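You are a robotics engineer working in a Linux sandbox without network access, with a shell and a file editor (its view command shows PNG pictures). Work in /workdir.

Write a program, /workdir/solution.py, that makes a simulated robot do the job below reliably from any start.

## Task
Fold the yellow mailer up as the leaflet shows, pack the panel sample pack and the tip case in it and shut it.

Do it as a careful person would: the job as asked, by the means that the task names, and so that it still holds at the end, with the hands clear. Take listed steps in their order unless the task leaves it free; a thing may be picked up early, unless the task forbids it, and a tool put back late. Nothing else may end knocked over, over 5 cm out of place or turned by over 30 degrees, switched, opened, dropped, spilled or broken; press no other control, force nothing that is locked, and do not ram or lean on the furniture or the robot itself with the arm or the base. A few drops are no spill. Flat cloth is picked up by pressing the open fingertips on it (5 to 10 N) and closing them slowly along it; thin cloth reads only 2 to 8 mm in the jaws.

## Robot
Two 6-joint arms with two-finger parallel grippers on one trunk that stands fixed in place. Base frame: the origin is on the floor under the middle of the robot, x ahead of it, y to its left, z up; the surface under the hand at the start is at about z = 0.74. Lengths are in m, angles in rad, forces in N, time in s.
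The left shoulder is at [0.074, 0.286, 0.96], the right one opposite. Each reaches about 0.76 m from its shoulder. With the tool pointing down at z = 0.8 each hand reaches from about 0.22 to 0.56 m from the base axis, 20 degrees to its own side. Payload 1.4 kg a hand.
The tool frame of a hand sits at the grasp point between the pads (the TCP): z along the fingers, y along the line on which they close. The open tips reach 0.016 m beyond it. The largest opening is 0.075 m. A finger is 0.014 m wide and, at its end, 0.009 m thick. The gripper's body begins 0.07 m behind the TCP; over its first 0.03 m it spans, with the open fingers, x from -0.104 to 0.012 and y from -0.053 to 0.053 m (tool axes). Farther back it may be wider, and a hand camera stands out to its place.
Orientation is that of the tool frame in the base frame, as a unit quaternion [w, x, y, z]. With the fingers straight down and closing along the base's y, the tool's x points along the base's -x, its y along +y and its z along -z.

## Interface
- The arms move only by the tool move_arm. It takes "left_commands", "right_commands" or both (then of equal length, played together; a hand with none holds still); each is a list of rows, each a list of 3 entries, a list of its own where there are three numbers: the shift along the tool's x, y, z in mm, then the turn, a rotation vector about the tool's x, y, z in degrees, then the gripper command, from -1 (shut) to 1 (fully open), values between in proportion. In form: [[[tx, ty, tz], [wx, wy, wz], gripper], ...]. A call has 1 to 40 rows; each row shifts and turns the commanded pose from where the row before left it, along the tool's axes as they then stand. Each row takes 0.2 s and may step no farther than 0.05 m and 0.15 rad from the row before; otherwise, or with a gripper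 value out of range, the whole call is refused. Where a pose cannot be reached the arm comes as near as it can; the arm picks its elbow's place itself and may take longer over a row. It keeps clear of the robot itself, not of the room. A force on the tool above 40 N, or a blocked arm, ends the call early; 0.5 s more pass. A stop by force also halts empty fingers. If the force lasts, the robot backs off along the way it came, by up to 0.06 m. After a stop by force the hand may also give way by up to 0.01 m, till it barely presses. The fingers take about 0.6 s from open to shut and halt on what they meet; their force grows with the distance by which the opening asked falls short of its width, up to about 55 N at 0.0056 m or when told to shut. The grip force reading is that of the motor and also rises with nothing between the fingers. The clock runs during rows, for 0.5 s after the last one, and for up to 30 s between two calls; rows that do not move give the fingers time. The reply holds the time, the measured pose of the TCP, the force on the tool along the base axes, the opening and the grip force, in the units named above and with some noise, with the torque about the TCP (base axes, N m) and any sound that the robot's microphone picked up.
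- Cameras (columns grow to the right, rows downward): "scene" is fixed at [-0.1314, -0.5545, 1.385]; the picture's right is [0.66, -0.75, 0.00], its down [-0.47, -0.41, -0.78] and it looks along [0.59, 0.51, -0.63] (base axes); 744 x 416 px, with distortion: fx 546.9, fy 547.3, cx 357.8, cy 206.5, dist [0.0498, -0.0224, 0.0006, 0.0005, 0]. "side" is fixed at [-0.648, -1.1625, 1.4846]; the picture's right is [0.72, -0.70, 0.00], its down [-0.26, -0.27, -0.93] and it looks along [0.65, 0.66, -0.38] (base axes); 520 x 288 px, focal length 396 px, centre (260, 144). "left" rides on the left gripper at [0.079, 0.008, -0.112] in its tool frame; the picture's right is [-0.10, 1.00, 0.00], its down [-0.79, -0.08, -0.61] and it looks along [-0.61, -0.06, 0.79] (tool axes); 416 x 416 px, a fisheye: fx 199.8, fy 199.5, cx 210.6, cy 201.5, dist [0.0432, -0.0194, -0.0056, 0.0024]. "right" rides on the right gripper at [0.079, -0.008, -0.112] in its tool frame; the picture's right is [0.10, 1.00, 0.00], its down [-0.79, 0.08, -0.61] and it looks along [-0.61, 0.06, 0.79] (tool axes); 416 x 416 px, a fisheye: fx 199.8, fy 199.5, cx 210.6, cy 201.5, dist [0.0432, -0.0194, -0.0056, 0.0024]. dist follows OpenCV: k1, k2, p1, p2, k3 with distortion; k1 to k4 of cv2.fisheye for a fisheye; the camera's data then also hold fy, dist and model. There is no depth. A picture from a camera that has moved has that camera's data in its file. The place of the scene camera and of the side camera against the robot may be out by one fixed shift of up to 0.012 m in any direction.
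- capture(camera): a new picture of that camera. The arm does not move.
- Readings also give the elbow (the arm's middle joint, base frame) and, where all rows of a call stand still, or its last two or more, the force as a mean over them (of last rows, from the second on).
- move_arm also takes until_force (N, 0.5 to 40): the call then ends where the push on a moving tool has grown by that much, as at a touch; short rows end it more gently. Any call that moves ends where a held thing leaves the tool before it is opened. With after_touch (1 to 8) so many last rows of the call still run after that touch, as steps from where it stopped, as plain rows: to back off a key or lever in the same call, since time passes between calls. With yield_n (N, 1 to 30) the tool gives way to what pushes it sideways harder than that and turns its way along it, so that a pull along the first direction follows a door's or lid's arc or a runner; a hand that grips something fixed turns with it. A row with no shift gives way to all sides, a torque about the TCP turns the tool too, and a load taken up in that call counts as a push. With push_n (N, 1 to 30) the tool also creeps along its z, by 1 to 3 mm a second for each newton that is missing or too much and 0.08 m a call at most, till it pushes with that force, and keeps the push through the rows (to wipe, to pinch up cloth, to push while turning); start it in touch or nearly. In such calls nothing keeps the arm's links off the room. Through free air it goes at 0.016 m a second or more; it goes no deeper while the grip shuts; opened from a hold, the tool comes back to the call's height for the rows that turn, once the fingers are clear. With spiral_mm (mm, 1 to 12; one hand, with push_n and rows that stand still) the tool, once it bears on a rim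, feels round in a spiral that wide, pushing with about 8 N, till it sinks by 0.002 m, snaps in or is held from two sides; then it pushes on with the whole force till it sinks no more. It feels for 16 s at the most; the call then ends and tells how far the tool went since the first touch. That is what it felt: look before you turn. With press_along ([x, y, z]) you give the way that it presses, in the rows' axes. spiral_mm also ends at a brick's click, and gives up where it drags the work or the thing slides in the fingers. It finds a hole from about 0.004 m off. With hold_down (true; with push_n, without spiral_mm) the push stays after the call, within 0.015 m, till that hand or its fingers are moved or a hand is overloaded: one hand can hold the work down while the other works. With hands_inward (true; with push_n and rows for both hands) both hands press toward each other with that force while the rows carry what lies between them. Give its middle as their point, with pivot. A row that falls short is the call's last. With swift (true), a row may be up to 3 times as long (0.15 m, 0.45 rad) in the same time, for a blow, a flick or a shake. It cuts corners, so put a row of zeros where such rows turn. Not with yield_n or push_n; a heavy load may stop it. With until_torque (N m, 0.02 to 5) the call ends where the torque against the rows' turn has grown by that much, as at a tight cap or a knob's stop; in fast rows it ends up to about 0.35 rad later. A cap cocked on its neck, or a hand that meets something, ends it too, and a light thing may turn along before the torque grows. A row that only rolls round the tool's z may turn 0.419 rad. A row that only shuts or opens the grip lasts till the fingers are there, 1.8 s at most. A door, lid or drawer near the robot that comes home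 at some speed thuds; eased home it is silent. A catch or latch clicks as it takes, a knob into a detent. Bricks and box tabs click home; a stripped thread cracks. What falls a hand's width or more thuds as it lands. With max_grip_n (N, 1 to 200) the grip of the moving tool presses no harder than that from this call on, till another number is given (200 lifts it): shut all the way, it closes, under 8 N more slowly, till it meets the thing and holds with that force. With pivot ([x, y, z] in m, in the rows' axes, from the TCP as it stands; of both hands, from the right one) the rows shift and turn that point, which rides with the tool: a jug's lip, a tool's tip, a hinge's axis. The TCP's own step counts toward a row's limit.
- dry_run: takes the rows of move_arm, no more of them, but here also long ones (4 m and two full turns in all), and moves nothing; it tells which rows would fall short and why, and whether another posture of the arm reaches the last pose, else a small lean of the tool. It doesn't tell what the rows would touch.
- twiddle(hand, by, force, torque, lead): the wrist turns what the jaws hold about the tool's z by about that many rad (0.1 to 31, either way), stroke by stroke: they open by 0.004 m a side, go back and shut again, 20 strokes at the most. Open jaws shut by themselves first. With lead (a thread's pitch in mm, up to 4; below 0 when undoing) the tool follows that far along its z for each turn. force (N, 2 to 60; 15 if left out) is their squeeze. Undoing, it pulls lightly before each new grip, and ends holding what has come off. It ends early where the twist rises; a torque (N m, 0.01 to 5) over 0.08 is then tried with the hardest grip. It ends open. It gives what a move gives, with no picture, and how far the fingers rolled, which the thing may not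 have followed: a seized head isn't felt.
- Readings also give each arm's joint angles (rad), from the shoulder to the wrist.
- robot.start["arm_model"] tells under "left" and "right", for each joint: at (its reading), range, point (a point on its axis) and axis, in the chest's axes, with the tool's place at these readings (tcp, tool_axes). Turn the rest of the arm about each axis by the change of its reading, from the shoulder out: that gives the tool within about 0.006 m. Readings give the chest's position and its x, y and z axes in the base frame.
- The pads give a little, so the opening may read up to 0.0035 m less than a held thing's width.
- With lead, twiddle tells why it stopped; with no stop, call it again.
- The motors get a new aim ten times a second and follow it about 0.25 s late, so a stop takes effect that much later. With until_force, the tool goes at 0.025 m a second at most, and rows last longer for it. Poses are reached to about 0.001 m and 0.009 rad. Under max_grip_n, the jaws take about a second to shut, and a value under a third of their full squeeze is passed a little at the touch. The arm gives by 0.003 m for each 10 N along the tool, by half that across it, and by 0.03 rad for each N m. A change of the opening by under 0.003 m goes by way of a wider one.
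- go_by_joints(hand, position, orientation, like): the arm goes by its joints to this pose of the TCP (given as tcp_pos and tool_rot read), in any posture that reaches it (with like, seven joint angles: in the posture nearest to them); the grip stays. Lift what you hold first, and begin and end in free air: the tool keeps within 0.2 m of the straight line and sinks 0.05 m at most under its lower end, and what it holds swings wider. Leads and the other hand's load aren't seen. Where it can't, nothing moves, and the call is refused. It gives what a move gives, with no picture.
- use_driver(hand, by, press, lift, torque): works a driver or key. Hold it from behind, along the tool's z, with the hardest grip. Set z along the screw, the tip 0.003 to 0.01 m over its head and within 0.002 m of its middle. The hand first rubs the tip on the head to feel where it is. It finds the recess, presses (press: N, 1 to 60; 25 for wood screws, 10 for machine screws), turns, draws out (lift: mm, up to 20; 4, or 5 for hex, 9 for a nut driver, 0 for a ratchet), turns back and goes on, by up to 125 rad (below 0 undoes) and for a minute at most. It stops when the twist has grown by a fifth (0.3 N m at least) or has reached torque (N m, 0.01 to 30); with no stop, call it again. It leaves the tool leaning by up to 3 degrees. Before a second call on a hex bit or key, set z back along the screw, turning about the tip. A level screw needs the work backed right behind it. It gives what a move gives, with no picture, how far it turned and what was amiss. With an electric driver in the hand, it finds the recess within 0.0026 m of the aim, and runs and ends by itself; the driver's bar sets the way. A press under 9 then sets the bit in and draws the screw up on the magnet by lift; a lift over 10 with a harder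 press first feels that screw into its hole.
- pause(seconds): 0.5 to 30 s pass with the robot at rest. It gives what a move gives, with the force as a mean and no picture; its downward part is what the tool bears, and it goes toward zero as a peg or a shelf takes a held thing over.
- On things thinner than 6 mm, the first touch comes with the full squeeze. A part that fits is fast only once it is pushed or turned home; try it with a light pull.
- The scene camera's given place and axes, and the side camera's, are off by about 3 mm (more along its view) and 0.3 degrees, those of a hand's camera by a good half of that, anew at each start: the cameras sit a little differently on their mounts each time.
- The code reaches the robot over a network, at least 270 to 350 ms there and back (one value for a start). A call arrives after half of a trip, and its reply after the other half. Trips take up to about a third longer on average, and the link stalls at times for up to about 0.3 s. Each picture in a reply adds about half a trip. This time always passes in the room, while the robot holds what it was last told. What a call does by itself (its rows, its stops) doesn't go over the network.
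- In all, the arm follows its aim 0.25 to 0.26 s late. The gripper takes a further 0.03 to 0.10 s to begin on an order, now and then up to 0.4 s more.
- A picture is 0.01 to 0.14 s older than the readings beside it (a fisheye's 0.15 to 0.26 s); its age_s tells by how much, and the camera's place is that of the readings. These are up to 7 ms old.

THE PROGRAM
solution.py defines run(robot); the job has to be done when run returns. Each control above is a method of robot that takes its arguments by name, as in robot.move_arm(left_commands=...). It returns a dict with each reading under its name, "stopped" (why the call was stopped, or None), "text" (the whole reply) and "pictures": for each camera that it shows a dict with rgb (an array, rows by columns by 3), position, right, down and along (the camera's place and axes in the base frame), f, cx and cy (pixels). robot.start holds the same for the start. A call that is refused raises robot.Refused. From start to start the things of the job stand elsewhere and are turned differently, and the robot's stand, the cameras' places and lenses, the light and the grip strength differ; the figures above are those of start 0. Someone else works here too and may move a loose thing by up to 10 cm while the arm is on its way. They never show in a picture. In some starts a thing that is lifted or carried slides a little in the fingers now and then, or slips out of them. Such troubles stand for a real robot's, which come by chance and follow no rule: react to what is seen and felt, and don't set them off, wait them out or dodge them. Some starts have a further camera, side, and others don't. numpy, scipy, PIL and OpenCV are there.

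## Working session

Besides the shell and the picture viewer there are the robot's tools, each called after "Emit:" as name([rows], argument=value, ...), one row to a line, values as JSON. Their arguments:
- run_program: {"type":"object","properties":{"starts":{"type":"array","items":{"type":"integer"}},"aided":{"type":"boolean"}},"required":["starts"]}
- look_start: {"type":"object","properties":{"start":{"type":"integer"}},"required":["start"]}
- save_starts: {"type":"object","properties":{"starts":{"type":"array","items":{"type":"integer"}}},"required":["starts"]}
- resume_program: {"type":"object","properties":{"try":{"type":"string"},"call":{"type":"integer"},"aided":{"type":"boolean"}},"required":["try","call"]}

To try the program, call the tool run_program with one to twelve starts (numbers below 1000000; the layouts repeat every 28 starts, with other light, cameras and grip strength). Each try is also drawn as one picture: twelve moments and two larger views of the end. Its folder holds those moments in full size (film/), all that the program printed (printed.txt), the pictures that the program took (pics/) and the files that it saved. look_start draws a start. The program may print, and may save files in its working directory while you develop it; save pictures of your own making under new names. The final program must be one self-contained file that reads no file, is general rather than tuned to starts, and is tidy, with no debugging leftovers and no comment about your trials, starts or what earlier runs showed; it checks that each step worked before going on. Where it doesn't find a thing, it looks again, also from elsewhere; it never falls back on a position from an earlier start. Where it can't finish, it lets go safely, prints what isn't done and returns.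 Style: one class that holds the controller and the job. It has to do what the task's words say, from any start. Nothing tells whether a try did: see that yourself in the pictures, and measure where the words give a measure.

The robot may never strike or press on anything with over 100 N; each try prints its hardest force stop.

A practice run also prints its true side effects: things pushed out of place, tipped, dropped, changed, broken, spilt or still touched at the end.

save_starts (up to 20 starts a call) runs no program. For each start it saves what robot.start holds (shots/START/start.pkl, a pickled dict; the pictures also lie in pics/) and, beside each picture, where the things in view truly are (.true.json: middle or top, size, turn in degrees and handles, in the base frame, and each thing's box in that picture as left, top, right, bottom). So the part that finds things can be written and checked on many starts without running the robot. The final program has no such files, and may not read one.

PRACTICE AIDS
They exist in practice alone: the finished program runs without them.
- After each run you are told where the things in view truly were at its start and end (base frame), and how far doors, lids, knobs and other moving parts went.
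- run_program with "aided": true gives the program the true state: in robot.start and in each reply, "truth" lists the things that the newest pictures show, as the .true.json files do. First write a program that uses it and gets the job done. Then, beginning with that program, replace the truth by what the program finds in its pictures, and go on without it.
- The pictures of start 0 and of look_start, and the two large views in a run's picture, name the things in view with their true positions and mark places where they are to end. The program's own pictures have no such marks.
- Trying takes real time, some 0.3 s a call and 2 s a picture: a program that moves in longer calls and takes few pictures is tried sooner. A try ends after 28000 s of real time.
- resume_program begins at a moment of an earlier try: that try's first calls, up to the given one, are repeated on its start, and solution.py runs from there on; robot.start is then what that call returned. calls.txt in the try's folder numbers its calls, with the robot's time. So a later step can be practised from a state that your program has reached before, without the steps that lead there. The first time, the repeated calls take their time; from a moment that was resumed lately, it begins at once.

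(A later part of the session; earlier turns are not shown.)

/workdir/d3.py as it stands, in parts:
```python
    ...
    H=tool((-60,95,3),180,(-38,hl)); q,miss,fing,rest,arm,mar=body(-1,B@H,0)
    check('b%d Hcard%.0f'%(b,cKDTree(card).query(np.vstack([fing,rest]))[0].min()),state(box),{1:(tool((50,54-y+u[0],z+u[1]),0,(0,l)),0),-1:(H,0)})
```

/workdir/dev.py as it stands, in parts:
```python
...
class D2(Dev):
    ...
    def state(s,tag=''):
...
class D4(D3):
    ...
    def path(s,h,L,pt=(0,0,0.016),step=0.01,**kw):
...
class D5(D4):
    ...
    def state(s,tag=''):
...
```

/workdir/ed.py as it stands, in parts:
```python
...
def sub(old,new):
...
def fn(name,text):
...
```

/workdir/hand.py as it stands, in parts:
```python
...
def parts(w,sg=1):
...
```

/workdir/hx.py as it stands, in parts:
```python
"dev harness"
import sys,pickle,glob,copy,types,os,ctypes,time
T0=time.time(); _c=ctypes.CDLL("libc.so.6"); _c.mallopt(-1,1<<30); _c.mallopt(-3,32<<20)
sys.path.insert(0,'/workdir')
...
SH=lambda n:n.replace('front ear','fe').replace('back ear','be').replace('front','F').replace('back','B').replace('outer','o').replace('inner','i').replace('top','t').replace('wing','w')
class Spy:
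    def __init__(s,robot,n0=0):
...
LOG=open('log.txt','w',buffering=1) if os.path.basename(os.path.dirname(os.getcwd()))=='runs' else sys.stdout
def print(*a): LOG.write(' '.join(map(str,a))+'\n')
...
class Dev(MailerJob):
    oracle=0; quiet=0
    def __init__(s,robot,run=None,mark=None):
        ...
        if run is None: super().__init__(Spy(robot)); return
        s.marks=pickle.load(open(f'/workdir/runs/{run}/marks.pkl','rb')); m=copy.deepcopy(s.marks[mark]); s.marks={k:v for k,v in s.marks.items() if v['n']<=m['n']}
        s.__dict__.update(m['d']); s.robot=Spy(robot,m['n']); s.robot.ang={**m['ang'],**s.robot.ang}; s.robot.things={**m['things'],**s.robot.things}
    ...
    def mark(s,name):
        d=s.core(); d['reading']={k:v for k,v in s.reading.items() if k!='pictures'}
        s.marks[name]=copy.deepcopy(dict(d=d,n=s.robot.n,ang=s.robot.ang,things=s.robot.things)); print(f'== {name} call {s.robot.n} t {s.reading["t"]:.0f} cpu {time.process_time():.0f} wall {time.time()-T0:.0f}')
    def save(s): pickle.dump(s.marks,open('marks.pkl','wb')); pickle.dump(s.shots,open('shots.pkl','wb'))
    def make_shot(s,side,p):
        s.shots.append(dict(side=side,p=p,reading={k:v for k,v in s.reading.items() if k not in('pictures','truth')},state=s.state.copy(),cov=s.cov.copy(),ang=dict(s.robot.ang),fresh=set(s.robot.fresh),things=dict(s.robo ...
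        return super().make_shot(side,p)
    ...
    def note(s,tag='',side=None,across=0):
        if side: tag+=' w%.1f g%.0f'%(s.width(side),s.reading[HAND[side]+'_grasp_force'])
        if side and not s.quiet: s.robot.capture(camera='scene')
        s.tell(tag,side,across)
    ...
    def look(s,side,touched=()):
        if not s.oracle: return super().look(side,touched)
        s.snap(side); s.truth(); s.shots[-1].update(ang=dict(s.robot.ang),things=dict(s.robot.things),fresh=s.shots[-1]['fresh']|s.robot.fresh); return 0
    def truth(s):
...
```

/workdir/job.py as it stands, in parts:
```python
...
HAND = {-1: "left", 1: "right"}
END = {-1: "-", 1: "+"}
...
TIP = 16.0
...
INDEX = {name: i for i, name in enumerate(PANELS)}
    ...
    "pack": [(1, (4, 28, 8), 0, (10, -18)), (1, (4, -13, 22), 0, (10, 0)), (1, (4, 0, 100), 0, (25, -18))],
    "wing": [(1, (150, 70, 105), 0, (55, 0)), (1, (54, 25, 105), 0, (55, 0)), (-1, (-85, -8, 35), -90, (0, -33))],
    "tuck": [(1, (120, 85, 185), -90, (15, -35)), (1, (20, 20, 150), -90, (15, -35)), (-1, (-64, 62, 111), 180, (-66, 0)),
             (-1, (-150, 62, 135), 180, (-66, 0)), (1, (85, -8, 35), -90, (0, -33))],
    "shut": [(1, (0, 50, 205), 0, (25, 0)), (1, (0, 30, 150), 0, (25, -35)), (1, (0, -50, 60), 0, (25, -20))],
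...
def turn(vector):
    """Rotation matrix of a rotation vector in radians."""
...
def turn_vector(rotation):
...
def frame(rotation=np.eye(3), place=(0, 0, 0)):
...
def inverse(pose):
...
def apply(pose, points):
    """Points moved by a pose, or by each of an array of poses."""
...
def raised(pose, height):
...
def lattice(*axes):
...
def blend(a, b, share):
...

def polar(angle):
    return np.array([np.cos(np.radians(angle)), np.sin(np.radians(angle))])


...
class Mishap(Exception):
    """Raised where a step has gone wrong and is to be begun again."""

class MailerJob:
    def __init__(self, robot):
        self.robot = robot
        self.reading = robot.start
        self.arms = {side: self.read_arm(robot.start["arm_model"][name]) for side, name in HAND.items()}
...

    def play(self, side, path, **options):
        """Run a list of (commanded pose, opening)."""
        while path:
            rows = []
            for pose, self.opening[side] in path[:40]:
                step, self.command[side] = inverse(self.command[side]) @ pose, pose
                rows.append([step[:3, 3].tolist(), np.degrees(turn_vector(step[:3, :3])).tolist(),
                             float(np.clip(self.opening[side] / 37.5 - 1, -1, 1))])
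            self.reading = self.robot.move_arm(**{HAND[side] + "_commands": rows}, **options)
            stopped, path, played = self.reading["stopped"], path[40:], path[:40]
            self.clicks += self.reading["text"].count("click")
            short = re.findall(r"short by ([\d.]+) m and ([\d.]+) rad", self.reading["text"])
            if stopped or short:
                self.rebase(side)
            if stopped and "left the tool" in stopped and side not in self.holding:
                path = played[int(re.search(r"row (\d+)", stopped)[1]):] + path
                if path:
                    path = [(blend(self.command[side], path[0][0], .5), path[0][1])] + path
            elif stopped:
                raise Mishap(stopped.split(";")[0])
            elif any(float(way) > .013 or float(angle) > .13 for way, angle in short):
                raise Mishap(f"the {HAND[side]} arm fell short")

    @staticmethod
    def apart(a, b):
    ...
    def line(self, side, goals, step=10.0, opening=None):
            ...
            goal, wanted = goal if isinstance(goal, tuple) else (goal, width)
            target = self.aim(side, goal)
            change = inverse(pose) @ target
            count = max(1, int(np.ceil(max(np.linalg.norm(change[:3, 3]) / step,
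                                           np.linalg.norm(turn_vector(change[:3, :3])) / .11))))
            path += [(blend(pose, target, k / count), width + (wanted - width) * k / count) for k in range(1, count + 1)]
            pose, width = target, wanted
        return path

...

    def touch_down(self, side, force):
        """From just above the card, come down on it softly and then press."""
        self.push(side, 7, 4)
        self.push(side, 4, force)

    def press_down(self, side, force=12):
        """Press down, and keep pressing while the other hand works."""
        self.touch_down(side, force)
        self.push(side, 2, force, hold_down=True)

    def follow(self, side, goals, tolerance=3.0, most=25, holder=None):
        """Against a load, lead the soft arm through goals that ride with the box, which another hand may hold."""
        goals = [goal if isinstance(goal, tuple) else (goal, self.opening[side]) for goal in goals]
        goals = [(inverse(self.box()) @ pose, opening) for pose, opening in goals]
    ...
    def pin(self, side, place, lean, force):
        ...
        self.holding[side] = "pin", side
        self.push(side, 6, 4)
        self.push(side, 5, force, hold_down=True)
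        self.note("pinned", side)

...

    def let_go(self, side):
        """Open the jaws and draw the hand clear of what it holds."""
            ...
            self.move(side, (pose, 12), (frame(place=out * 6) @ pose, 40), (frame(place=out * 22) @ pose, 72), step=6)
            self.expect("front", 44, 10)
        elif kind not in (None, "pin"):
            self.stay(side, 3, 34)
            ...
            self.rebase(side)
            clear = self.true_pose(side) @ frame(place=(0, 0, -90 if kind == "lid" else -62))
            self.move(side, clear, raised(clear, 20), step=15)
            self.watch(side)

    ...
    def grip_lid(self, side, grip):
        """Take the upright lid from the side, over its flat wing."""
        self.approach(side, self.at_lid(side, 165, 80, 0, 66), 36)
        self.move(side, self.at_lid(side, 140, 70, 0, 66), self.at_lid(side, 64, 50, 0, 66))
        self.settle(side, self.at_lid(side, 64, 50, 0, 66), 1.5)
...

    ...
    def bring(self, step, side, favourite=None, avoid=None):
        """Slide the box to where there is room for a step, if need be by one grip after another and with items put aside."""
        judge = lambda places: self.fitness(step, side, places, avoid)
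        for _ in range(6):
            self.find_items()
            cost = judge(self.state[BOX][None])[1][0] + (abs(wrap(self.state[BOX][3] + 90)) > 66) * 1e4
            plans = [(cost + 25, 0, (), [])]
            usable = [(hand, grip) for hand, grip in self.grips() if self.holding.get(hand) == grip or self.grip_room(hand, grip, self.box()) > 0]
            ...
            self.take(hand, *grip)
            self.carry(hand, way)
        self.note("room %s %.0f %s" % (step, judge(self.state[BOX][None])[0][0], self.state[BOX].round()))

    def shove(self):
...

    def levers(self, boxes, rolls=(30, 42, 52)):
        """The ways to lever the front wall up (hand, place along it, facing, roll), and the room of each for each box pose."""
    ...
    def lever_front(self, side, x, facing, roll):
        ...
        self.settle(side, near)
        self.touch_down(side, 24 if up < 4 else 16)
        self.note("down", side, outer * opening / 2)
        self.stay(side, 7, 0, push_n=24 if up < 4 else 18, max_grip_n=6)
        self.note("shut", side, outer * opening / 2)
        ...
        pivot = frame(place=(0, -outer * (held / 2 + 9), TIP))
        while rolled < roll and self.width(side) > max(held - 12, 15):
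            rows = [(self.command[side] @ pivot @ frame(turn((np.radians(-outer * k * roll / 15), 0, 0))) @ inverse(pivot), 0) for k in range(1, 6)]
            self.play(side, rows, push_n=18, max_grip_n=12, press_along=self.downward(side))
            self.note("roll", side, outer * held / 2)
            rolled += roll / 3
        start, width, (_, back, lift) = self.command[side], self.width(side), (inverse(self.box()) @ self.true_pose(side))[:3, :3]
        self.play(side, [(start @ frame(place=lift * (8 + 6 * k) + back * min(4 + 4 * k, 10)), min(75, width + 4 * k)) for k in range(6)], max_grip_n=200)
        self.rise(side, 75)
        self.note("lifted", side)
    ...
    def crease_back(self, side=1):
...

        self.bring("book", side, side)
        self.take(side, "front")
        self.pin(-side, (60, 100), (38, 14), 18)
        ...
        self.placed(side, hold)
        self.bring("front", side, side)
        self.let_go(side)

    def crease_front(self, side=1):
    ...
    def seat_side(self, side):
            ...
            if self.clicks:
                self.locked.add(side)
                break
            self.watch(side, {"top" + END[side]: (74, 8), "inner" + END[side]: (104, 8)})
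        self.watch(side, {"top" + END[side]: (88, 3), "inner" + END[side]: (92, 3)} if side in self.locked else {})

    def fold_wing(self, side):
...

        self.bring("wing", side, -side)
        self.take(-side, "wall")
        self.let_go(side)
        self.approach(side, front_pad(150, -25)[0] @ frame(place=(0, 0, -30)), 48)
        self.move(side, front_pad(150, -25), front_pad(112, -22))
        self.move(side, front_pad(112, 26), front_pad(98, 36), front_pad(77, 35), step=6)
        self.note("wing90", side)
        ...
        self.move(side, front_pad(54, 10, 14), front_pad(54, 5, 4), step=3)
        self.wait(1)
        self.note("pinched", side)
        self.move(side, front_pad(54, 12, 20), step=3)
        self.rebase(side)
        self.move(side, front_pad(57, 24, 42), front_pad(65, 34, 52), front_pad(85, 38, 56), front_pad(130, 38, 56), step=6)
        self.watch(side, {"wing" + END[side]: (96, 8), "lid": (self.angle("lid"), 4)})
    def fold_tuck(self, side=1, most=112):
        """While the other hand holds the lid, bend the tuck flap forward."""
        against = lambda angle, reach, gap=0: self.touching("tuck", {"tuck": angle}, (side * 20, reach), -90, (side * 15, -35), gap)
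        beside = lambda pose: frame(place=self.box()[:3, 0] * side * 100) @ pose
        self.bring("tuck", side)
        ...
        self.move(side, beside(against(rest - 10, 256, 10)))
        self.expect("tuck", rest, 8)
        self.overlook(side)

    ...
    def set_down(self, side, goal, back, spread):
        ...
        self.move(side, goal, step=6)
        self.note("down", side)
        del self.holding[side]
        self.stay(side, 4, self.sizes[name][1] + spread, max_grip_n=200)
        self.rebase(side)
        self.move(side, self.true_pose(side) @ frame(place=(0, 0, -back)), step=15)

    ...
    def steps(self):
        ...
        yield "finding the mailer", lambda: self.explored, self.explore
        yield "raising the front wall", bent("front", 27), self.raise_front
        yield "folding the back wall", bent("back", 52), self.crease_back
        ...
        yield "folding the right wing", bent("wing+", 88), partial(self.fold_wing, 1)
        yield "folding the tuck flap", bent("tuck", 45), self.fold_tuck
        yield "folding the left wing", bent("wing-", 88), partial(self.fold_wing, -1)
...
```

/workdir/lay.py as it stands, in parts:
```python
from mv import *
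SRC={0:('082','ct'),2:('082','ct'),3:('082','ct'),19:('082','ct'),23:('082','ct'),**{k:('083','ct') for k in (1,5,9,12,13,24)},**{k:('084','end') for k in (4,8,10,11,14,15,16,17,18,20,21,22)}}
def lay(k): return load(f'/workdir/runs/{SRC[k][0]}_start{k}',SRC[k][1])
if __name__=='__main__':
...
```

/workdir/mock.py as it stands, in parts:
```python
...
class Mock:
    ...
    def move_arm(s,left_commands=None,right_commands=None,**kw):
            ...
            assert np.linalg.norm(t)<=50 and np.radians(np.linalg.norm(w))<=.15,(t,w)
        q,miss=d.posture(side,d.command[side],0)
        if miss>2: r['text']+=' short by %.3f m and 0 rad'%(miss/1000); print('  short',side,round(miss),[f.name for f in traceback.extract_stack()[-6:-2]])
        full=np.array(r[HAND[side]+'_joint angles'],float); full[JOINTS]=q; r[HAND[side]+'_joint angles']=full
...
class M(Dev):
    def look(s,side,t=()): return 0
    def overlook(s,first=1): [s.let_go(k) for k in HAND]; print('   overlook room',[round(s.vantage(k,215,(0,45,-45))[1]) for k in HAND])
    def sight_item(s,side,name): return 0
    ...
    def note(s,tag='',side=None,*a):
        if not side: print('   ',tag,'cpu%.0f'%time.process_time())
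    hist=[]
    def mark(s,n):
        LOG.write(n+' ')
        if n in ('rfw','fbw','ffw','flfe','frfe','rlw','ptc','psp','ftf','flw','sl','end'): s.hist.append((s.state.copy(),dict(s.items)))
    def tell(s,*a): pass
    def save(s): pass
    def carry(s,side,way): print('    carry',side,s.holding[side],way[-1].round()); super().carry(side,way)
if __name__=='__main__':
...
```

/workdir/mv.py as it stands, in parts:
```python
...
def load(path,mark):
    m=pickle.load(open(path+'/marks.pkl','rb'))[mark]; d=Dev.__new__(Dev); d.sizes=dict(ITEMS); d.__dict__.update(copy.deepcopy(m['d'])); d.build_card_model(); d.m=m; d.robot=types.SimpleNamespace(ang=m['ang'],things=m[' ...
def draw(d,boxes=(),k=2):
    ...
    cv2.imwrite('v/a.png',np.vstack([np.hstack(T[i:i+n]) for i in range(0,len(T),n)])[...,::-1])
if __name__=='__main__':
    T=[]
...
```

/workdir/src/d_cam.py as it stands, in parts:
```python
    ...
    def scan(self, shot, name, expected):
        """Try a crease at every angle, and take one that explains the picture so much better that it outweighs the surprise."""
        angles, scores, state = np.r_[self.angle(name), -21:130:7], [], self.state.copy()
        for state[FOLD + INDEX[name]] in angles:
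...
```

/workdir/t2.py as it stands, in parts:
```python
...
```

```bash
cd /workdir; cat > /tmp/e.py <<'E'
from ed import *
sub("np.r_[self.angle(name), -21:130:7]","np.r_[self.angle(name), -42:130:7]")
fn('play','''
    def play(self, side, path, **options):
        """Run a list of (commanded pose, opening). Where a row ends a call for a harmless reason, the others follow."""
        hitches = 0
        while path:
            rows = []
            for pose, self.opening[side] in path[:40]:
                step, self.command[side] = inverse(self.command[side]) @ pose, pose
                rows.append([step[:3, 3].tolist(), np.degrees(turn_vector(step[:3, :3])).tolist(),
                             float(np.clip(self.opening[side] / 37.5 - 1, -1, 1))])
            self.reading = self.robot.move_arm(**{HAND[side] + "_commands": rows}, **options)
            stopped, text, last = self.reading["stopped"], self.reading["text"], len(rows)
            self.clicks += text.count("click")
            short = re.search(r"row (\\d+): .*?short by ([\\d.]+) m and ([\\d.]+) rad", text)
            if stopped or short:
                self.rebase(side)
                if stopped and ("left the tool" not in stopped or side in self.holding):
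                    raise Mishap(stopped.split(";")[0])
                if short and (float(short[2]) > .013 or float(short[3]) > .13 or hitches > 15):
                    raise Mishap(f"the {HAND[side]} arm fell short")
                last, hitches = min(int((short or re.search(r"row (\\d+)", stopped) or (0, last))[1]), last), hitches + 1
                path[last:last + 1] = [(pose, opening) for goal, opening in path[last:last + 1] for pose in steps_to(self.command[side], goal, 45)]
            self.opening[side], path = path[last - 1][1], path[last:]
''')
sub('''def polar(angle):''','''def steps_to(a, b, step):
    """Poses that lead from one pose to another in steps that a row may take."""
    change = inverse(a) @ b
    count = max(1, int(np.ceil(max(np.linalg.norm(change[:3, 3]) / step, np.linalg.norm(turn_vector(change[:3, :3])) / .11))))
    return [blend(a, b, k / count) for k in range(1, count + 1)]


def polar(angle):''')
sub('''            target = self.aim(side, goal)
            change = inverse(pose) @ target
            count = max(1, int(np.ceil(max(np.linalg.norm(change[:3, 3]) / step,
                                           np.linalg.norm(turn_vector(change[:3, :3])) / .11))))
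            path += [(blend(pose, target, k / count), width + (wanted - width) * k / count) for k in range(1, count + 1)]
            pose, width = target, wanted
''','''            poses = steps_to(pose, self.aim(side, goal), step)
            path += zip(poses, np.linspace(width, wanted, len(poses) + 1)[1:])
            pose, width = poses[-1], wanted
''')
sub('''        self.rebase(side)
        start, opening = self.true_pose(side), self.opening''','''        if self.ease(side, goal) < -25:
            raise Mishap(f"the {HAND[side]} arm has no room")
        self.rebase(side)
        start, opening = self.true_pose(side), self.opening''')
fn('touch_down','''
    def touch_down(self, side, force):
        """From just above the card, come down on it softly and then press, harder by steps while the joints' friction allows."""
        self.push(side, 7, 4)
        pushed = 4
        while pushed < force and self.strain(side) < 27:
            pushed = min(pushed + 7, force)
            self.push(side, 3, pushed)
        return pushed

    def strain(self, side):
        return np.linalg.norm(self.reading[HAND[side] + "_ft_force"])
''')
sub('''        self.touch_down(side, force)
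        self.push(side, 2, force, hold_down=True)''','''        self.push(side, 2, self.touch_down(side, force), hold_down=True)''')
sub('''        self.push(side, 6, 4)
        self.push(side, 5, force, hold_down=True)
''','''        self.press_down(side, force)
''')
sub("rolls=(30, 42, 52)","rolls=(30, 45)")
sub('''        self.touch_down(side, 24 if up < 4 else 16)
''','''        force = self.touch_down(side, 24 if up < 4 else 15)
''')
sub('''push_n=24 if up < 4 else 18, max_grip_n=6)''','''push_n=force, max_grip_n=6)''')
sub('''        while rolled < roll and self.width(side) > max(held - 12, 15):
            rows = [(self.command[side] @ pivot @ frame(turn((np.radians(-outer * k * roll / 15), 0, 0))) @ inverse(pivot), 0) for k in range(1, 6)]
            self.play(side, rows, push_n=18, max_grip_n=12, press_along=self.downward(side))
            self.note("roll", side, outer * held / 2)
            rolled += roll / 3
''','''        while rolled < roll and self.width(side) > max(held - 12, 15):
            force = np.clip(force + 27 - self.strain(side), 10, 16)
            rows = [(self.command[side] @ pivot @ frame(turn((np.radians(-outer * k * 2.5), 0, 0))) @ inverse(pivot), 0) for k in range(1, 7)]
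            self.play(side, rows, push_n=force, max_grip_n=self.GRIP, press_along=self.downward(side))
            self.note("roll", side, outer * held / 2)
            rolled += 15
        self.wait(2)
''')
sub('''class MailerJob:
''','''class MailerJob:
    GRIP = 9

''')
sub('''bent("front", 27), self.raise_front''','''bent("front", 33), self.raise_front''')
sub('''        self.bring("book", side, side)
''','''        if self.angle("front") < 31:
            return self.raise_front()
        self.bring("book", side, side)
''')
sub('''        self.bring("front", side, side)
        self.let_go(side)
''','''        self.bring("front", side, side)
        self.let_go(side, {"back": (68, 8)})
''')
sub('''    def let_go(self, side):''','''    def let_go(self, side, angles=()):''')
sub('''            self.expect("front", 44, 10)
''','''            angles = {"front": (44, 10), **dict(angles)}
''')
sub('''            clear = self.true_pose(side) @ frame(place=(0, 0, -90 if kind == "lid" else -62))
            self.move(side, clear, raised(clear, 20), step=15)
            self.watch(side)''','''            clear = self.true_pose(side) @ frame(place=(0, 0, -50 if kind in ("lid", "wall") else -62))
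            self.move(side, clear, raised(clear, {"lid": 60, "wall": 30}.get(kind, 20)), step=15)
            self.watch(side, angles)''')
sub('''            plans = [(cost + 25, 0, (), [])]''','''            plans = [(cost + 25 - 50 * carried, 0, (), [])]''')
sub('''        judge = lambda places: self.fitness(step, side, places, avoid)
''','''        judge, carried = lambda places: self.fitness(step, side, places, avoid), 0
''')
sub('''            self.carry(hand, way)
''','''            self.carry(hand, way)
            carried += 1
''')
sub('''self.approach(side, self.at_lid(side, 165, 80, 0, 66), 36)
        self.move(side, self.at_lid(side, 140, 70, 0, 66), self.at_lid(side, 64, 50, 0, 66))''','''self.approach(side, self.at_lid(side, 120, 125, 0, 62), 36)
        self.move(side, self.at_lid(side, 112, 110, 0, 62), self.at_lid(side, 100, 68, 0, 66), self.at_lid(side, 64, 50, 0, 66))''')
sub('''        self.approach(side, front_pad(150, -25)[0] @ frame(place=(0, 0, -30)), 48)
        self.move(side, front_pad(150, -25), front_pad(112, -22))
''','''        self.approach(side, raised(front_pad(115, -32)[0], 60), 48)
        self.move(side, front_pad(115, -30), front_pad(112, -22))
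''')
sub('''front_pad(85, 38, 56), front_pad(130, 38, 56), step=6)''','''front_pad(85, 38, 56), front_pad(112, 38, 56), step=6)
        self.rise(side, 150)''')
sub('''(side * 20, reach), -90, (side * 15, -35), gap)''','''(side * 20, reach), -90,
                                                            (side * 15, np.interp(angle, (0, 60, 112), (-8, -5, -22))), gap)''')
sub('''        self.wait(1)
        self.note("tuck", side)
        rest = .56 * most - 2
''','''        self.wait(2)
        self.note("tuck", side)
        tips = apply(inverse(self.box()) @ self.true_pose(side), [(x, y, TIP) for x in (-7, 7) for y in (-9, 9)])
        _, ahead, inward = apply(inverse(self.panel_frames(self.state)[INDEX["lid"]]), tips).T
        rest = .56 * min(np.degrees(np.arctan2(inward, ahead - 217.6)).max(), most + 8) - 2
        self.note("reached %.0f" % ((rest + 2) / .56))
''')
sub('''        self.expect("tuck", rest, 8)
        self.overlook(side)''','''        self.watch(side, {"tuck": (rest, 4)}, 6, 4)
        self.let_go(-side)''')
sub('''bent("tuck", 45)''','''bent("tuck", 48)''')
sub('''    "wing": [(1, (150, 70, 105), 0, (55, 0)), (1, (54, 25, 105), 0, (55, 0)), (-1, (-85, -8, 35), -90, (0, -33))],
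    "tuck": [(1, (120, 85, 185), -90, (15, -35)), (1, (20, 20, 150), -90, (15, -35)), (-1, (-64, 62, 111), 180, (-66, 0)),
             (-1, (-150, 62, 135), 180, (-66, 0)), (1, (85, -8, 35), -90, (0, -33))],''','''    "wing": [(1, (115, 113, 105), 0, (55, 0)), (1, (54, 50, 105), 0, (55, 0)), (1, (115, 113, 165), 0, (55, 0)),
             (-1, (-85, -8, 35), -90, (0, -33))],
    "last wing": [(1, (115, 113, 105), 0, (66, 0)), (1, (54, 50, 105), 0, (66, 0)), (1, (115, 113, 165), 0, (66, 0)),
                  (-1, (-85, -15, 35), -90, (0, -40)), (-1, (-85, -47, 75), -90, (0, -40))],
    "tuck": [(1, (120, 85, 185), -90, (15, -8)), (1, (20, 40, 195), -90, (15, -5)), (1, (20, 15, 145), -90, (15, -22)),
             (-1, (-64, 62, 111), 180, (-66, 0)), (-1, (-115, 62, 130), 180, (-66, 0)), (-1, (-120, 62, 185), 180, (-62, 0))],''')
sub('''        self.bring("wing", side, -side)''','''        self.bring("wing" if lean < 60 else "last wing", side, -side)''')
sub('''                self.locked.add(side)
''','''                self.locked.add(side)
                for name in ("front", "back", "front ear" + END[side], "back ear" + END[side], "outer" + END[side]):
                    self.expect(name, 90, 2)
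''')
sub('''        self.note("down", side)
        del self.holding[side]
''','''        self.note("down", side)
        if self.true_pose(side)[2, 3] > goal[2, 3] + 14:
            raise Mishap(f"the {name} does not go down")
        del self.holding[side]
''')
E
python3 /tmp/e.py
python3 - <<'E'
s=open('/workdir/hx.py').read()
s=s.replace("_c.mallopt(-1,1<<30); _c.mallopt(-3,32<<20)","_c.mallopt(-1,48<<20); _c.mallopt(-3,16<<20)")
s=s.replace("""s.marks[name]=copy.deepcopy(dict(d=d,n=s.robot.n,ang=s.robot.ang,things=s.robot.things));""","""d['clutter']=d['clutter'].astype('f2'); d['support']=d['support'].astype('f2'); d['mounts']={k:v[-8:] for k,v in d['mounts'].items()}
        with open('marks.pkl','ab') as f: pickle.dump({name:dict(d=d,n=s.robot.n,ang=s.robot.ang,things=s.robot.things)},f)
       """)
s=s.replace("    def save(s): pickle.dump(s.marks,open('marks.pkl','wb')); pickle.dump(s.shots,open('shots.pkl','wb'))\n","    def save(s): pass\n")
s=s.replace("s.shots.append(dict(side=side,p=p,","with open('shots.pkl','ab') as f: pickle.dump(dict(side=side,p=p,").replace("mounts=copy.deepcopy(s.mounts)","mounts={k:v[-8:] for k,v in s.mounts.items()}").replace("traceback.extract_stack()[-7:-2]]))","traceback.extract_stack()[-7:-2]]),f)")
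s=s.replace("; s.shots[-1].update(ang=dict(s.robot.ang),things=dict(s.robot.things),fresh=s.shots[-1]['fresh']|s.robot.fresh); return 0","; return 0")
s=s.replace("s.marks=pickle.load(open(f'/workdir/runs/{run}/marks.pkl','rb'));","s.marks=marks(f'/workdir/runs/{run}');")
s=s.replace("class Spy:","""def marks(path):
    f=open(path+'/marks.pkl','rb'); o={}
    try:
        while 1: o.update(pickle.load(f))
    except EOFError: pass
    for m in o.values():
        for k in ('clutter','support'): m['d'][k]=m['d'][k].astype(float)
    return o
class Spy:""")
s=s.replace("if side and not s.quiet: s.robot.capture(camera='scene')","if side and not s.quiet and tag.split()[0] not in s.hush: s.robot.capture(camera='scene')").replace("oracle=0; quiet=0","oracle=0; quiet=0; hush=()")
s=s.replace("cpu {time.process_time():.0f} wall {time.time()-T0:.0f}')","cpu {time.process_time():.0f} wall {time.time()-T0:.0f}'+(f' rss {resource.getrusage(0).ru_maxrss>>10}' if name=='end' else ''))").replace("import sys,pickle","import resource,sys,pickle")
open('/workdir/hx.py','w').write(s)
s=open('/workdir/mv.py').read().replace("pickle.load(open(path+'/marks.pkl','rb'))[mark]","marks(path)[mark]"); open('/workdir/mv.py','w').write(s)
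s=open('/workdir/mock.py').read()
s=s.replace("        q,miss=d.posture(side,d.command[side],0)\n","""        P=[d.command[side]]
        for t,w,g in rows[:0:-1]: P.append(P[-1]@inverse(frame(turn(np.radians(w)),t)))
        e=d.ease(side,np.array([d.corrected(side,q,d.weight_torques(side,q),d.state) for q in d.postures(side,np.array(P[::2]))])); by=[f.name for f in traceback.extract_stack()[-7:-2] if f.name not in('move','play','act','achieve','take','stay','push')]
        if e.min()<-6 and (by,round(e.min()/4))!=getattr(s,'said',0): s.said=by,round(e.min()/4); print(' [%d %s %.0f@%s]'%(side,'/'.join(by[-3:]),e.min(),apply(inverse(d.box())@P[::2][e.argmin()],(0,0,TIP)).round().astype(int).tolist()))
        q,miss=d.posture(side,d.command[side],0)
""")
s=s.replace("r['text']+=' short by %.3f m and 0 rad'%(miss/1000)","r['text']+='row %d: x short by %.3f m and 0 rad'%(len(rows),miss/1000)")
s=s.replace("        if not side: print('   ',tag,'cpu%.0f'%time.process_time())","        if not side and (os.environ.get('V') or tag.startswith('room') and float(tag[:tag.index('[')].split()[-1])<4): print('   ',tag)")
s=s.replace("def carry(s,side,way): print('    carry',side,s.holding[side],way[-1].round());","def carry(s,side,way): LOG.write('c%s '%END[side]);").replace("print('   overlook room',[round(s.vantage(k,215,(0,45,-45))[1]) for k in HAND])","r=[round(s.vantage(k,215,(0,45,-45))[1]) for k in HAND]; max(r)<0 and print('overlook',r)").replace("LOG.write(n+' ')","LOG.write(n+' ' if n[-1].isdigit() or os.environ.get('V') else '.')")
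open('/workdir/mock.py','w').write(s)
E
export MALLOC_TRIM_THRESHOLD_=1000000000 MALLOC_MMAP_THRESHOLD_=1000000000 OPENBLAS_NUM_THREADS=1
(timeout 500 python3 t2.py sl 0 1 3 4 8 > /tmp/a.out 2>&1 &) ; timeout 500 python3 t2.py sl 9 13 19 21 23 > /tmp/b.out 2>&1; sleep 10; cat /tmp/a.out /tmp/b.out | grep -v "^$\|Not done" | tr -d '\n' | sed 's/LAYOUT/\nL/g; s/ fm:0[^L]*//g; s/  */ /g; s/\.\.*/./g' | cut -c1-900
```

```text
L 9.rfw2 .c+ room book 1 [ 319. -118. 744. -78.] [1 crease_back/let_go -8@[-81, -73, 21]]c+ .c+ [-1 push_ear/approach/travel -18@[-317, 62, 294]].c- [1 fold_ear/push_ear -10@[163, 105, 24]] [1 fold_ear/push_ear -26@[177, 72, 39]].c- [1 roll_side -18@[201, -2, 15]] [1 roll_side -18@[199, -2, 20]].c+ ptc2 .c- [-1 pick/pick/travel -23@[-222, -237, 312]].L 13.rfw2 . [-1 pick/pick/travel -18@[-199, -372, 314]]c+ .c+ .c- .c- .c+ .c+ ptc2 c+ [-1 pick/pick/travel -15@[-395, -271, 337]] [-1 pack/set_down -17@[7, 19, 40]] short -1 39 ['act', 'pack', 'set_down', 'move']!! While packing the tip case: the left arm fell short.While packing the tip case: the left arm fell short. [-1 recover/let_go/rise -17@[-14, -19, 117]] short -1 23 ['recover', 'let_go', 'rise', 'move'] [-1 park/let_go/rise -17@[-17, -25, 116]] [-1 park/let_go/travel -17@[-36, -23, 112]] [-1 recover/park/travel -15@[-387, -245, 334]]
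```

```bash
cd /workdir; cat /tmp/a.out | tail -5 | cut -c1-300; echo; tail -3 /tmp/b.out | cut -c1-300; export OPENBLAS_NUM_THREADS=1; timeout -s INT 40 python3 t2.py sl 0 2>&1 | tail -12 | cut -c1-200
```

```text
 [-1 recover/let_go -35@[-76, -83, 174]]
  short -1 66 ['achieve', 'recover', 'let_go', 'move']
flw2 .c+ !! Not done: shutting the lid
Not done: shutting the lid
. fm:0 rfw:2 fbw:1 ffw:1 flbe:1 flfe:1 frbe:1 frfe:1 rrw:1 rlw:1 ptc:1 psp:1 frw:1 ftf:1 flw:2 sl:1

.c- ..c- .c+ ...c- .c- .c+ .c+ !! Not done: shutting the lid
Not done: shutting the lid
. fm:0 rfw:2 fbw:1 ffw:1 flbe:1 flfe:1 frbe:1 frfe:1 rrw:1 rlw:1 ptc:1 psp:1 frw:1 ftf:1 flw:1 sl:1

LAYOUT 0
..rfw2 .c+     room book -1 [ 328. -124.  743.  278.]
c+ ..c+  [-1 push_ear/approach/travel -12@[-321, 37, 297]]
..c+ ..c- .c+ .c+ ...c- .c-  [-1 fold_wing/let_go -8@[-84, -44, 75]]
.c+ !! Not done: shutting the lid
Not done: shutting the lid
. fm:0 rfw:2 fbw:1 ffw:1 flbe:1 flfe:1 frbe:1 frfe:1 rrw:1 rlw:1 ptc:1 psp:1 frw:1 ftf:1 flw:1 sl:1
```

```bash
cd /workdir; cat > tt.sh <<'E'
#!/bin/bash
# tt.sh UNTIL layouts.. : mock runs on two cores
export MALLOC_TRIM_THRESHOLD_=1000000000 MALLOC_MMAP_THRESHOLD_=1000000000 OPENBLAS_NUM_THREADS=1
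u=$1; shift; n=$(( ($#+1)/2 ))
if [ $# -gt 0 ]; then timeout 550 python3 t2.py $u ${@:1:$n} > /tmp/a.out 2>&1 &
timeout 550 python3 t2.py $u ${@:$((n+1))} > /tmp/b.out 2>&1; wait; fi
cat /tmp/a.out /tmp/b.out | grep -v "^While\|^Not done" | sed 's/!! Not done.*//; s/ fm:0.*//; s/While [^:]*://' | tr -d '\n' | sed "s/LAYOUT/\nL/g; s/  */ /g; s/\.\.*/./g; s/\['[^]]*\]//g; s/approach.travel/app/g; s/, /,/g" | cut -c1-${W:-600}; echo
E
chmod +x tt.sh; ./tt.sh sl
```

```text
L 0.rfw2 .c+ room book -1 [ 328. -124. 743. 278.]c+ .c+ [-1 push_ear/app -12@[-321,37,297]].c+ .c- .c+ .c+ .c- .c- [-1 fold_wing/let_go -8@[-84,-44,75]].c+ .
L 1.rfw2 .c+ room book -6 [321. -89. 741. -83.] [1 crease_back/swing -6@[33,153,78]]c+ .c+ [-1 push_ear/app -16@[-330,47,298]].c- .c- .c+ .c- .c- .c+ .c+ .
L 3.rfw2 .c+ c+ .c- .c- [-1 roll_side/grip_back_ear -6@[-87,42,49]] short -1 48 !! the left arm fell short.rrw2 short -1 48 !! the left arm fell short.rrw3 short -1 48 !! the left arm fell short.
L 4.rfw2 rfw3 rfw4 rfw5 rfw6 rfw7 rfw8 rfw9 [1 run/recover/let_go -54@[34,-38,151]] short 1 103  [1 recover/park/travel -17@[-38,50,167]].
L 8.rfw2 .c+ room book 2 [ 319. -130. 743. 284.] [-1 crease_back -34@[-150,128,132]] [-1 crease_back/park/travel -24@[-166,120,160]]c+ . [1 <genexpr>/stage/travel -17@[153,242,132]]c+ .c+ .c- .c+ .c+ .c+ .c+ .c- .c- [-1 fold_wing/let_go -32@[-86,-42,105]] short -1 83 !! the left arm fell short. [-1 recover/let_go -35@[-76,-83,174]] short -1 66 flw2 .c+ .
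L 9.rfw2 .c+ room book 1 [ 319. -118. 744. -78.] [1 crease_back/let_go -8@[-81,-73,21]]c+ .c+ [-1 push_ear/app -18@[-317,62,294]].c- [1 fold_ear/push_ear -10@[163,105,24]] [1 fold_ear/push_ear -26@[177,72,39]].c- [1 roll_side -18@[201,-2,15]] [1 roll_side -18@[199,-2,20]].c+ ptc2 .c- [-1 pick/pick/travel -23@[-222,-237,312]].c- .c- .c- .c+ .
L 13.rfw2 . [-1 pick/pick/travel -18@[-199,-372,314]]c+ .c+ .c- .c- .c+ .c+ ptc2 c+ [-1 pick/pick/travel -15@[-395,-271,337]] [-1 pack/set_down -17@[7,19,40]] short -1 39 !! the left arm fell short. [-1 recover/let_go/rise -17@[-14,-19,117]] short -1 23  [-1 park/let_go/rise -17@[-17,-25,116]] [-1 park/let_go/travel -17@[-36,-23,112]] [-1 recover/park/travel -15@[-387,-245,334]]ptc3 . [-1 grip_wall/app -6@[-83,-22,177]]c- [-1 pick/pick/travel -22@[-230,-286,306]].c- .c- .c- [-1 fold_wing/let_go -8@[-82,-54,76]].c+ .
L 19.rfw2 .c- room book -9 [271. -46. 741. -63.]!! the front is out of the right hand's reach. short -1 9 fbw2 c+ room book -8 [271. -66. 741. -63.]!! the front is out of the right hand's reach.fbw3 room book -8 [271. -66. 741. -63.]!! the front is out of the right hand's reach.
L 21.rfw2 rfw3 rfw4 rfw5 rfw6 rfw7 rfw8 rfw9 .
L 23.rfw2 .c+ room book -4 [ 321. -119. 741. -78.]c+ .c+ . [-1 fold_ear/push_ear -8@[-152,-85,40]].c- .c- .c+ .c- .c- .c+ .c+ .
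```

```bash
cd /workdir; cat > dg.py <<'E'
"best place of steps: dg.py step[,side] layouts.."
from mv import *
from lay import SRC
def lay(k):
    m=marks(f'runs/{SRC[k][0]}_start{k}')[SRC[k][1]]; d=Dev.__new__(Dev); d.__dict__.update(dict(locked=set(),holding={},packed=set(),sizes=dict(ITEMS))); d.__dict__.update(m['d']); d.build_card_model(); return d
def why(d,side,P):
    angles,elbow,wrist=d.linkage(side,P); q=d.postures(side,P); lo,hi=d.arms[side]['range'].T; e=d.ease(side,P)
    lim=2*np.degrees(np.minimum(q-lo,hi-q)-.05); parts=d.hand_parts(side,50); pts=apply(P,np.vstack(parts[1:2]+parts[3:])); x,y,z=pts.T
    c={'j%d'%i:lim[i] for i in range(6)}; c['span']=np.degrees(angles[2]-.3); c['plate']=np.maximum(x-175,z-857).min(); c['mast']=np.linalg.norm(np.linspace(elbow[:2],wrist[:2],7),axis=-1).min()-130
    c['room']=d.room(pts).min()-12; c['wrist']=d.room(wrist)-70; c['elbow']=d.room(elbow)-70; c['table']=3*(z.min()-d.state[BOX][2]-8)
    k=min(c,key=lambda k:abs(c[k]-e)); return '%s%.0f'%(k+':',e)
ANG={'book':{'front':40},'front':{'front':80,'back':68},'ears':{'front':85,'back':68}}
def setang(d,step):
    a=ANG.get(step)
    if a is None:
        a={'front':88,'back':88,**{w+' ear'+e:90 for w in('front','back') for e in '+-'}}
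        if step!='roll': a.update({w+e:90 for w in('outer','top','inner') for e in '+-'})
    for k,v in a.items(): d.state[FOLD+INDEX[k]]=v
if __name__=='__main__':
  T=[]
  for k in map(int,sys.argv[2:]):
    d=lay(k); d.items={}
    for a in sys.argv[1].split(':'):
        step,side=(a.split(',')+['1'])[:2]; side=int(side); step=step.replace('_',' '); setang(d,step)
        pl=lattice(np.arange(210,520,10),np.arange(-440,260,15),d.state[BOX][2],np.arange(-170,0,8)).reshape(-1,4); r=np.concatenate([d.fitness(step,side,p)[0] for p in np.array_split(pl,4)]); b=pl[r.argmax()]; d.state[BOX]=b
        w=[why(d,h,d.box()@P) for h,P in d.step_poses(step,side)]
        print(k,a,'room %.0f n%d'%(r.max(),(r>6).sum()),b[[0,1,3]].round().astype(int),'card%.0f'%(d.room(apply(d.box(),d.step_points(step,side))).min()-6),*['%d%s'%(i,x) for i,x in enumerate(w) if float(x.split(':')[1])<r.max()+8])
        T.append(draw(d))
  tile(T[:8],4)
E
export OPENBLAS_NUM_THREADS=1; python3 dg.py book,1:book,-1 19 4 6 1 0 2>&1 | tail -12
```

```text
19 book,1 room -8 n0 [280 -80 -66] card-1 0plate:-8 6plate:-2
19 book,-1 room 6 n0 [330 145 -98] card34 1j3:6 6plate:7
4 book,1 room -5 n0 [280 -80 -66] card-1 0plate:-5 6plate:-2
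4 book,-1 room -0 n0 [ 320  130 -106] card-1 0plate:6 1j3:2
Traceback (most recent call last):
  File "/workdir/dg.py", line 22, in <module>
    d=lay(k); d.items={}
  File "/workdir/dg.py", line 5, in lay
    m=marks(f'runs/{SRC[k][0]}_start{k}')[SRC[k][1]]; d=Dev.__new__(Dev); d.__dict__.update(dict(locked=set(),holding={},packed=set(),sizes=dict(ITEMS))); d.__dict__.update(m['d']); d.build_card_model(); return d
                    ~~~^^^
KeyError: 6
```

View /workdir/v/a.png

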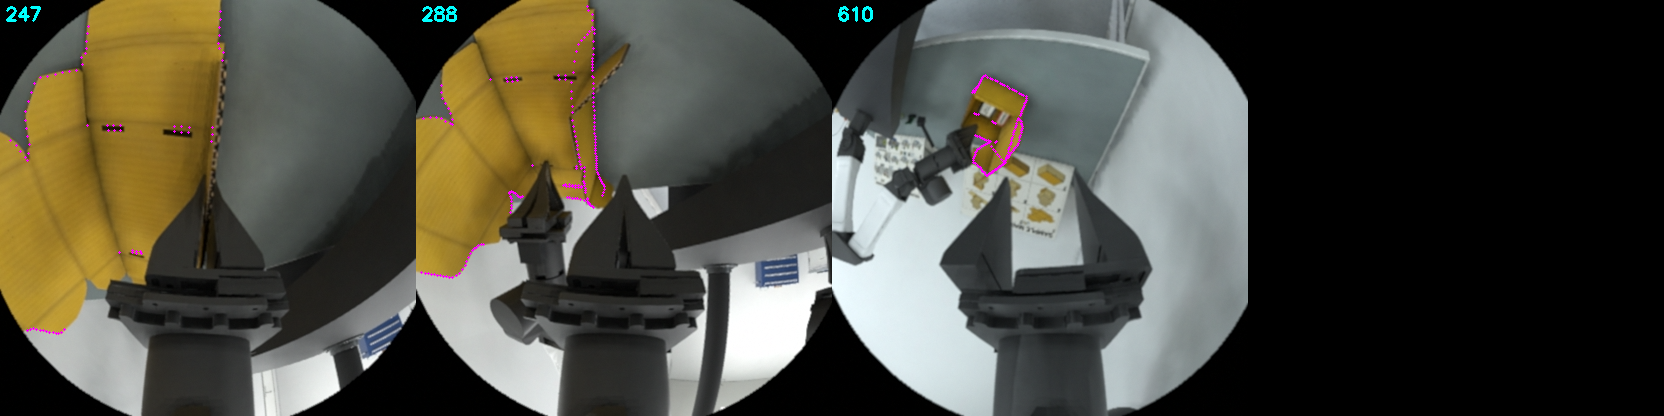

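```bash
cd /workdir; cat lay.py | head -5 | cut -c1-400; export OPENBLAS_NUM_THREADS=1; python3 dg.py book,1:book,-1 19 4 1 0 2>&1 | tail -4
```

```text
from mv import *
SRC={0:('082','ct'),2:('082','ct'),3:('082','ct'),19:('082','ct'),23:('082','ct'),**{k:('083','ct') for k in (1,5,9,12,13,24)},**{k:('084','end') for k in (4,8,10,11,14,15,16,17,18,20,21,22)}}
def lay(k): return load(f'/workdir/runs/{SRC[k][0]}_start{k}',SRC[k][1])
if __name__=='__main__':
    T=[]; G=''
1 book,1 room -3 n0 [ 310 -110  -58] card8 0plate:-3 1j3:-3 6j5:1
1 book,-1 room -17 n0 [280 -20 -90] card44 1j3:-14 6plate:-17
0 book,1 room 1 n0 [ 320 -125  -74] card1 0plate:6 1j3:1
0 book,-1 room -15 n0 [310  -5 -82] card24 1j3:-13 6plate:-15
```

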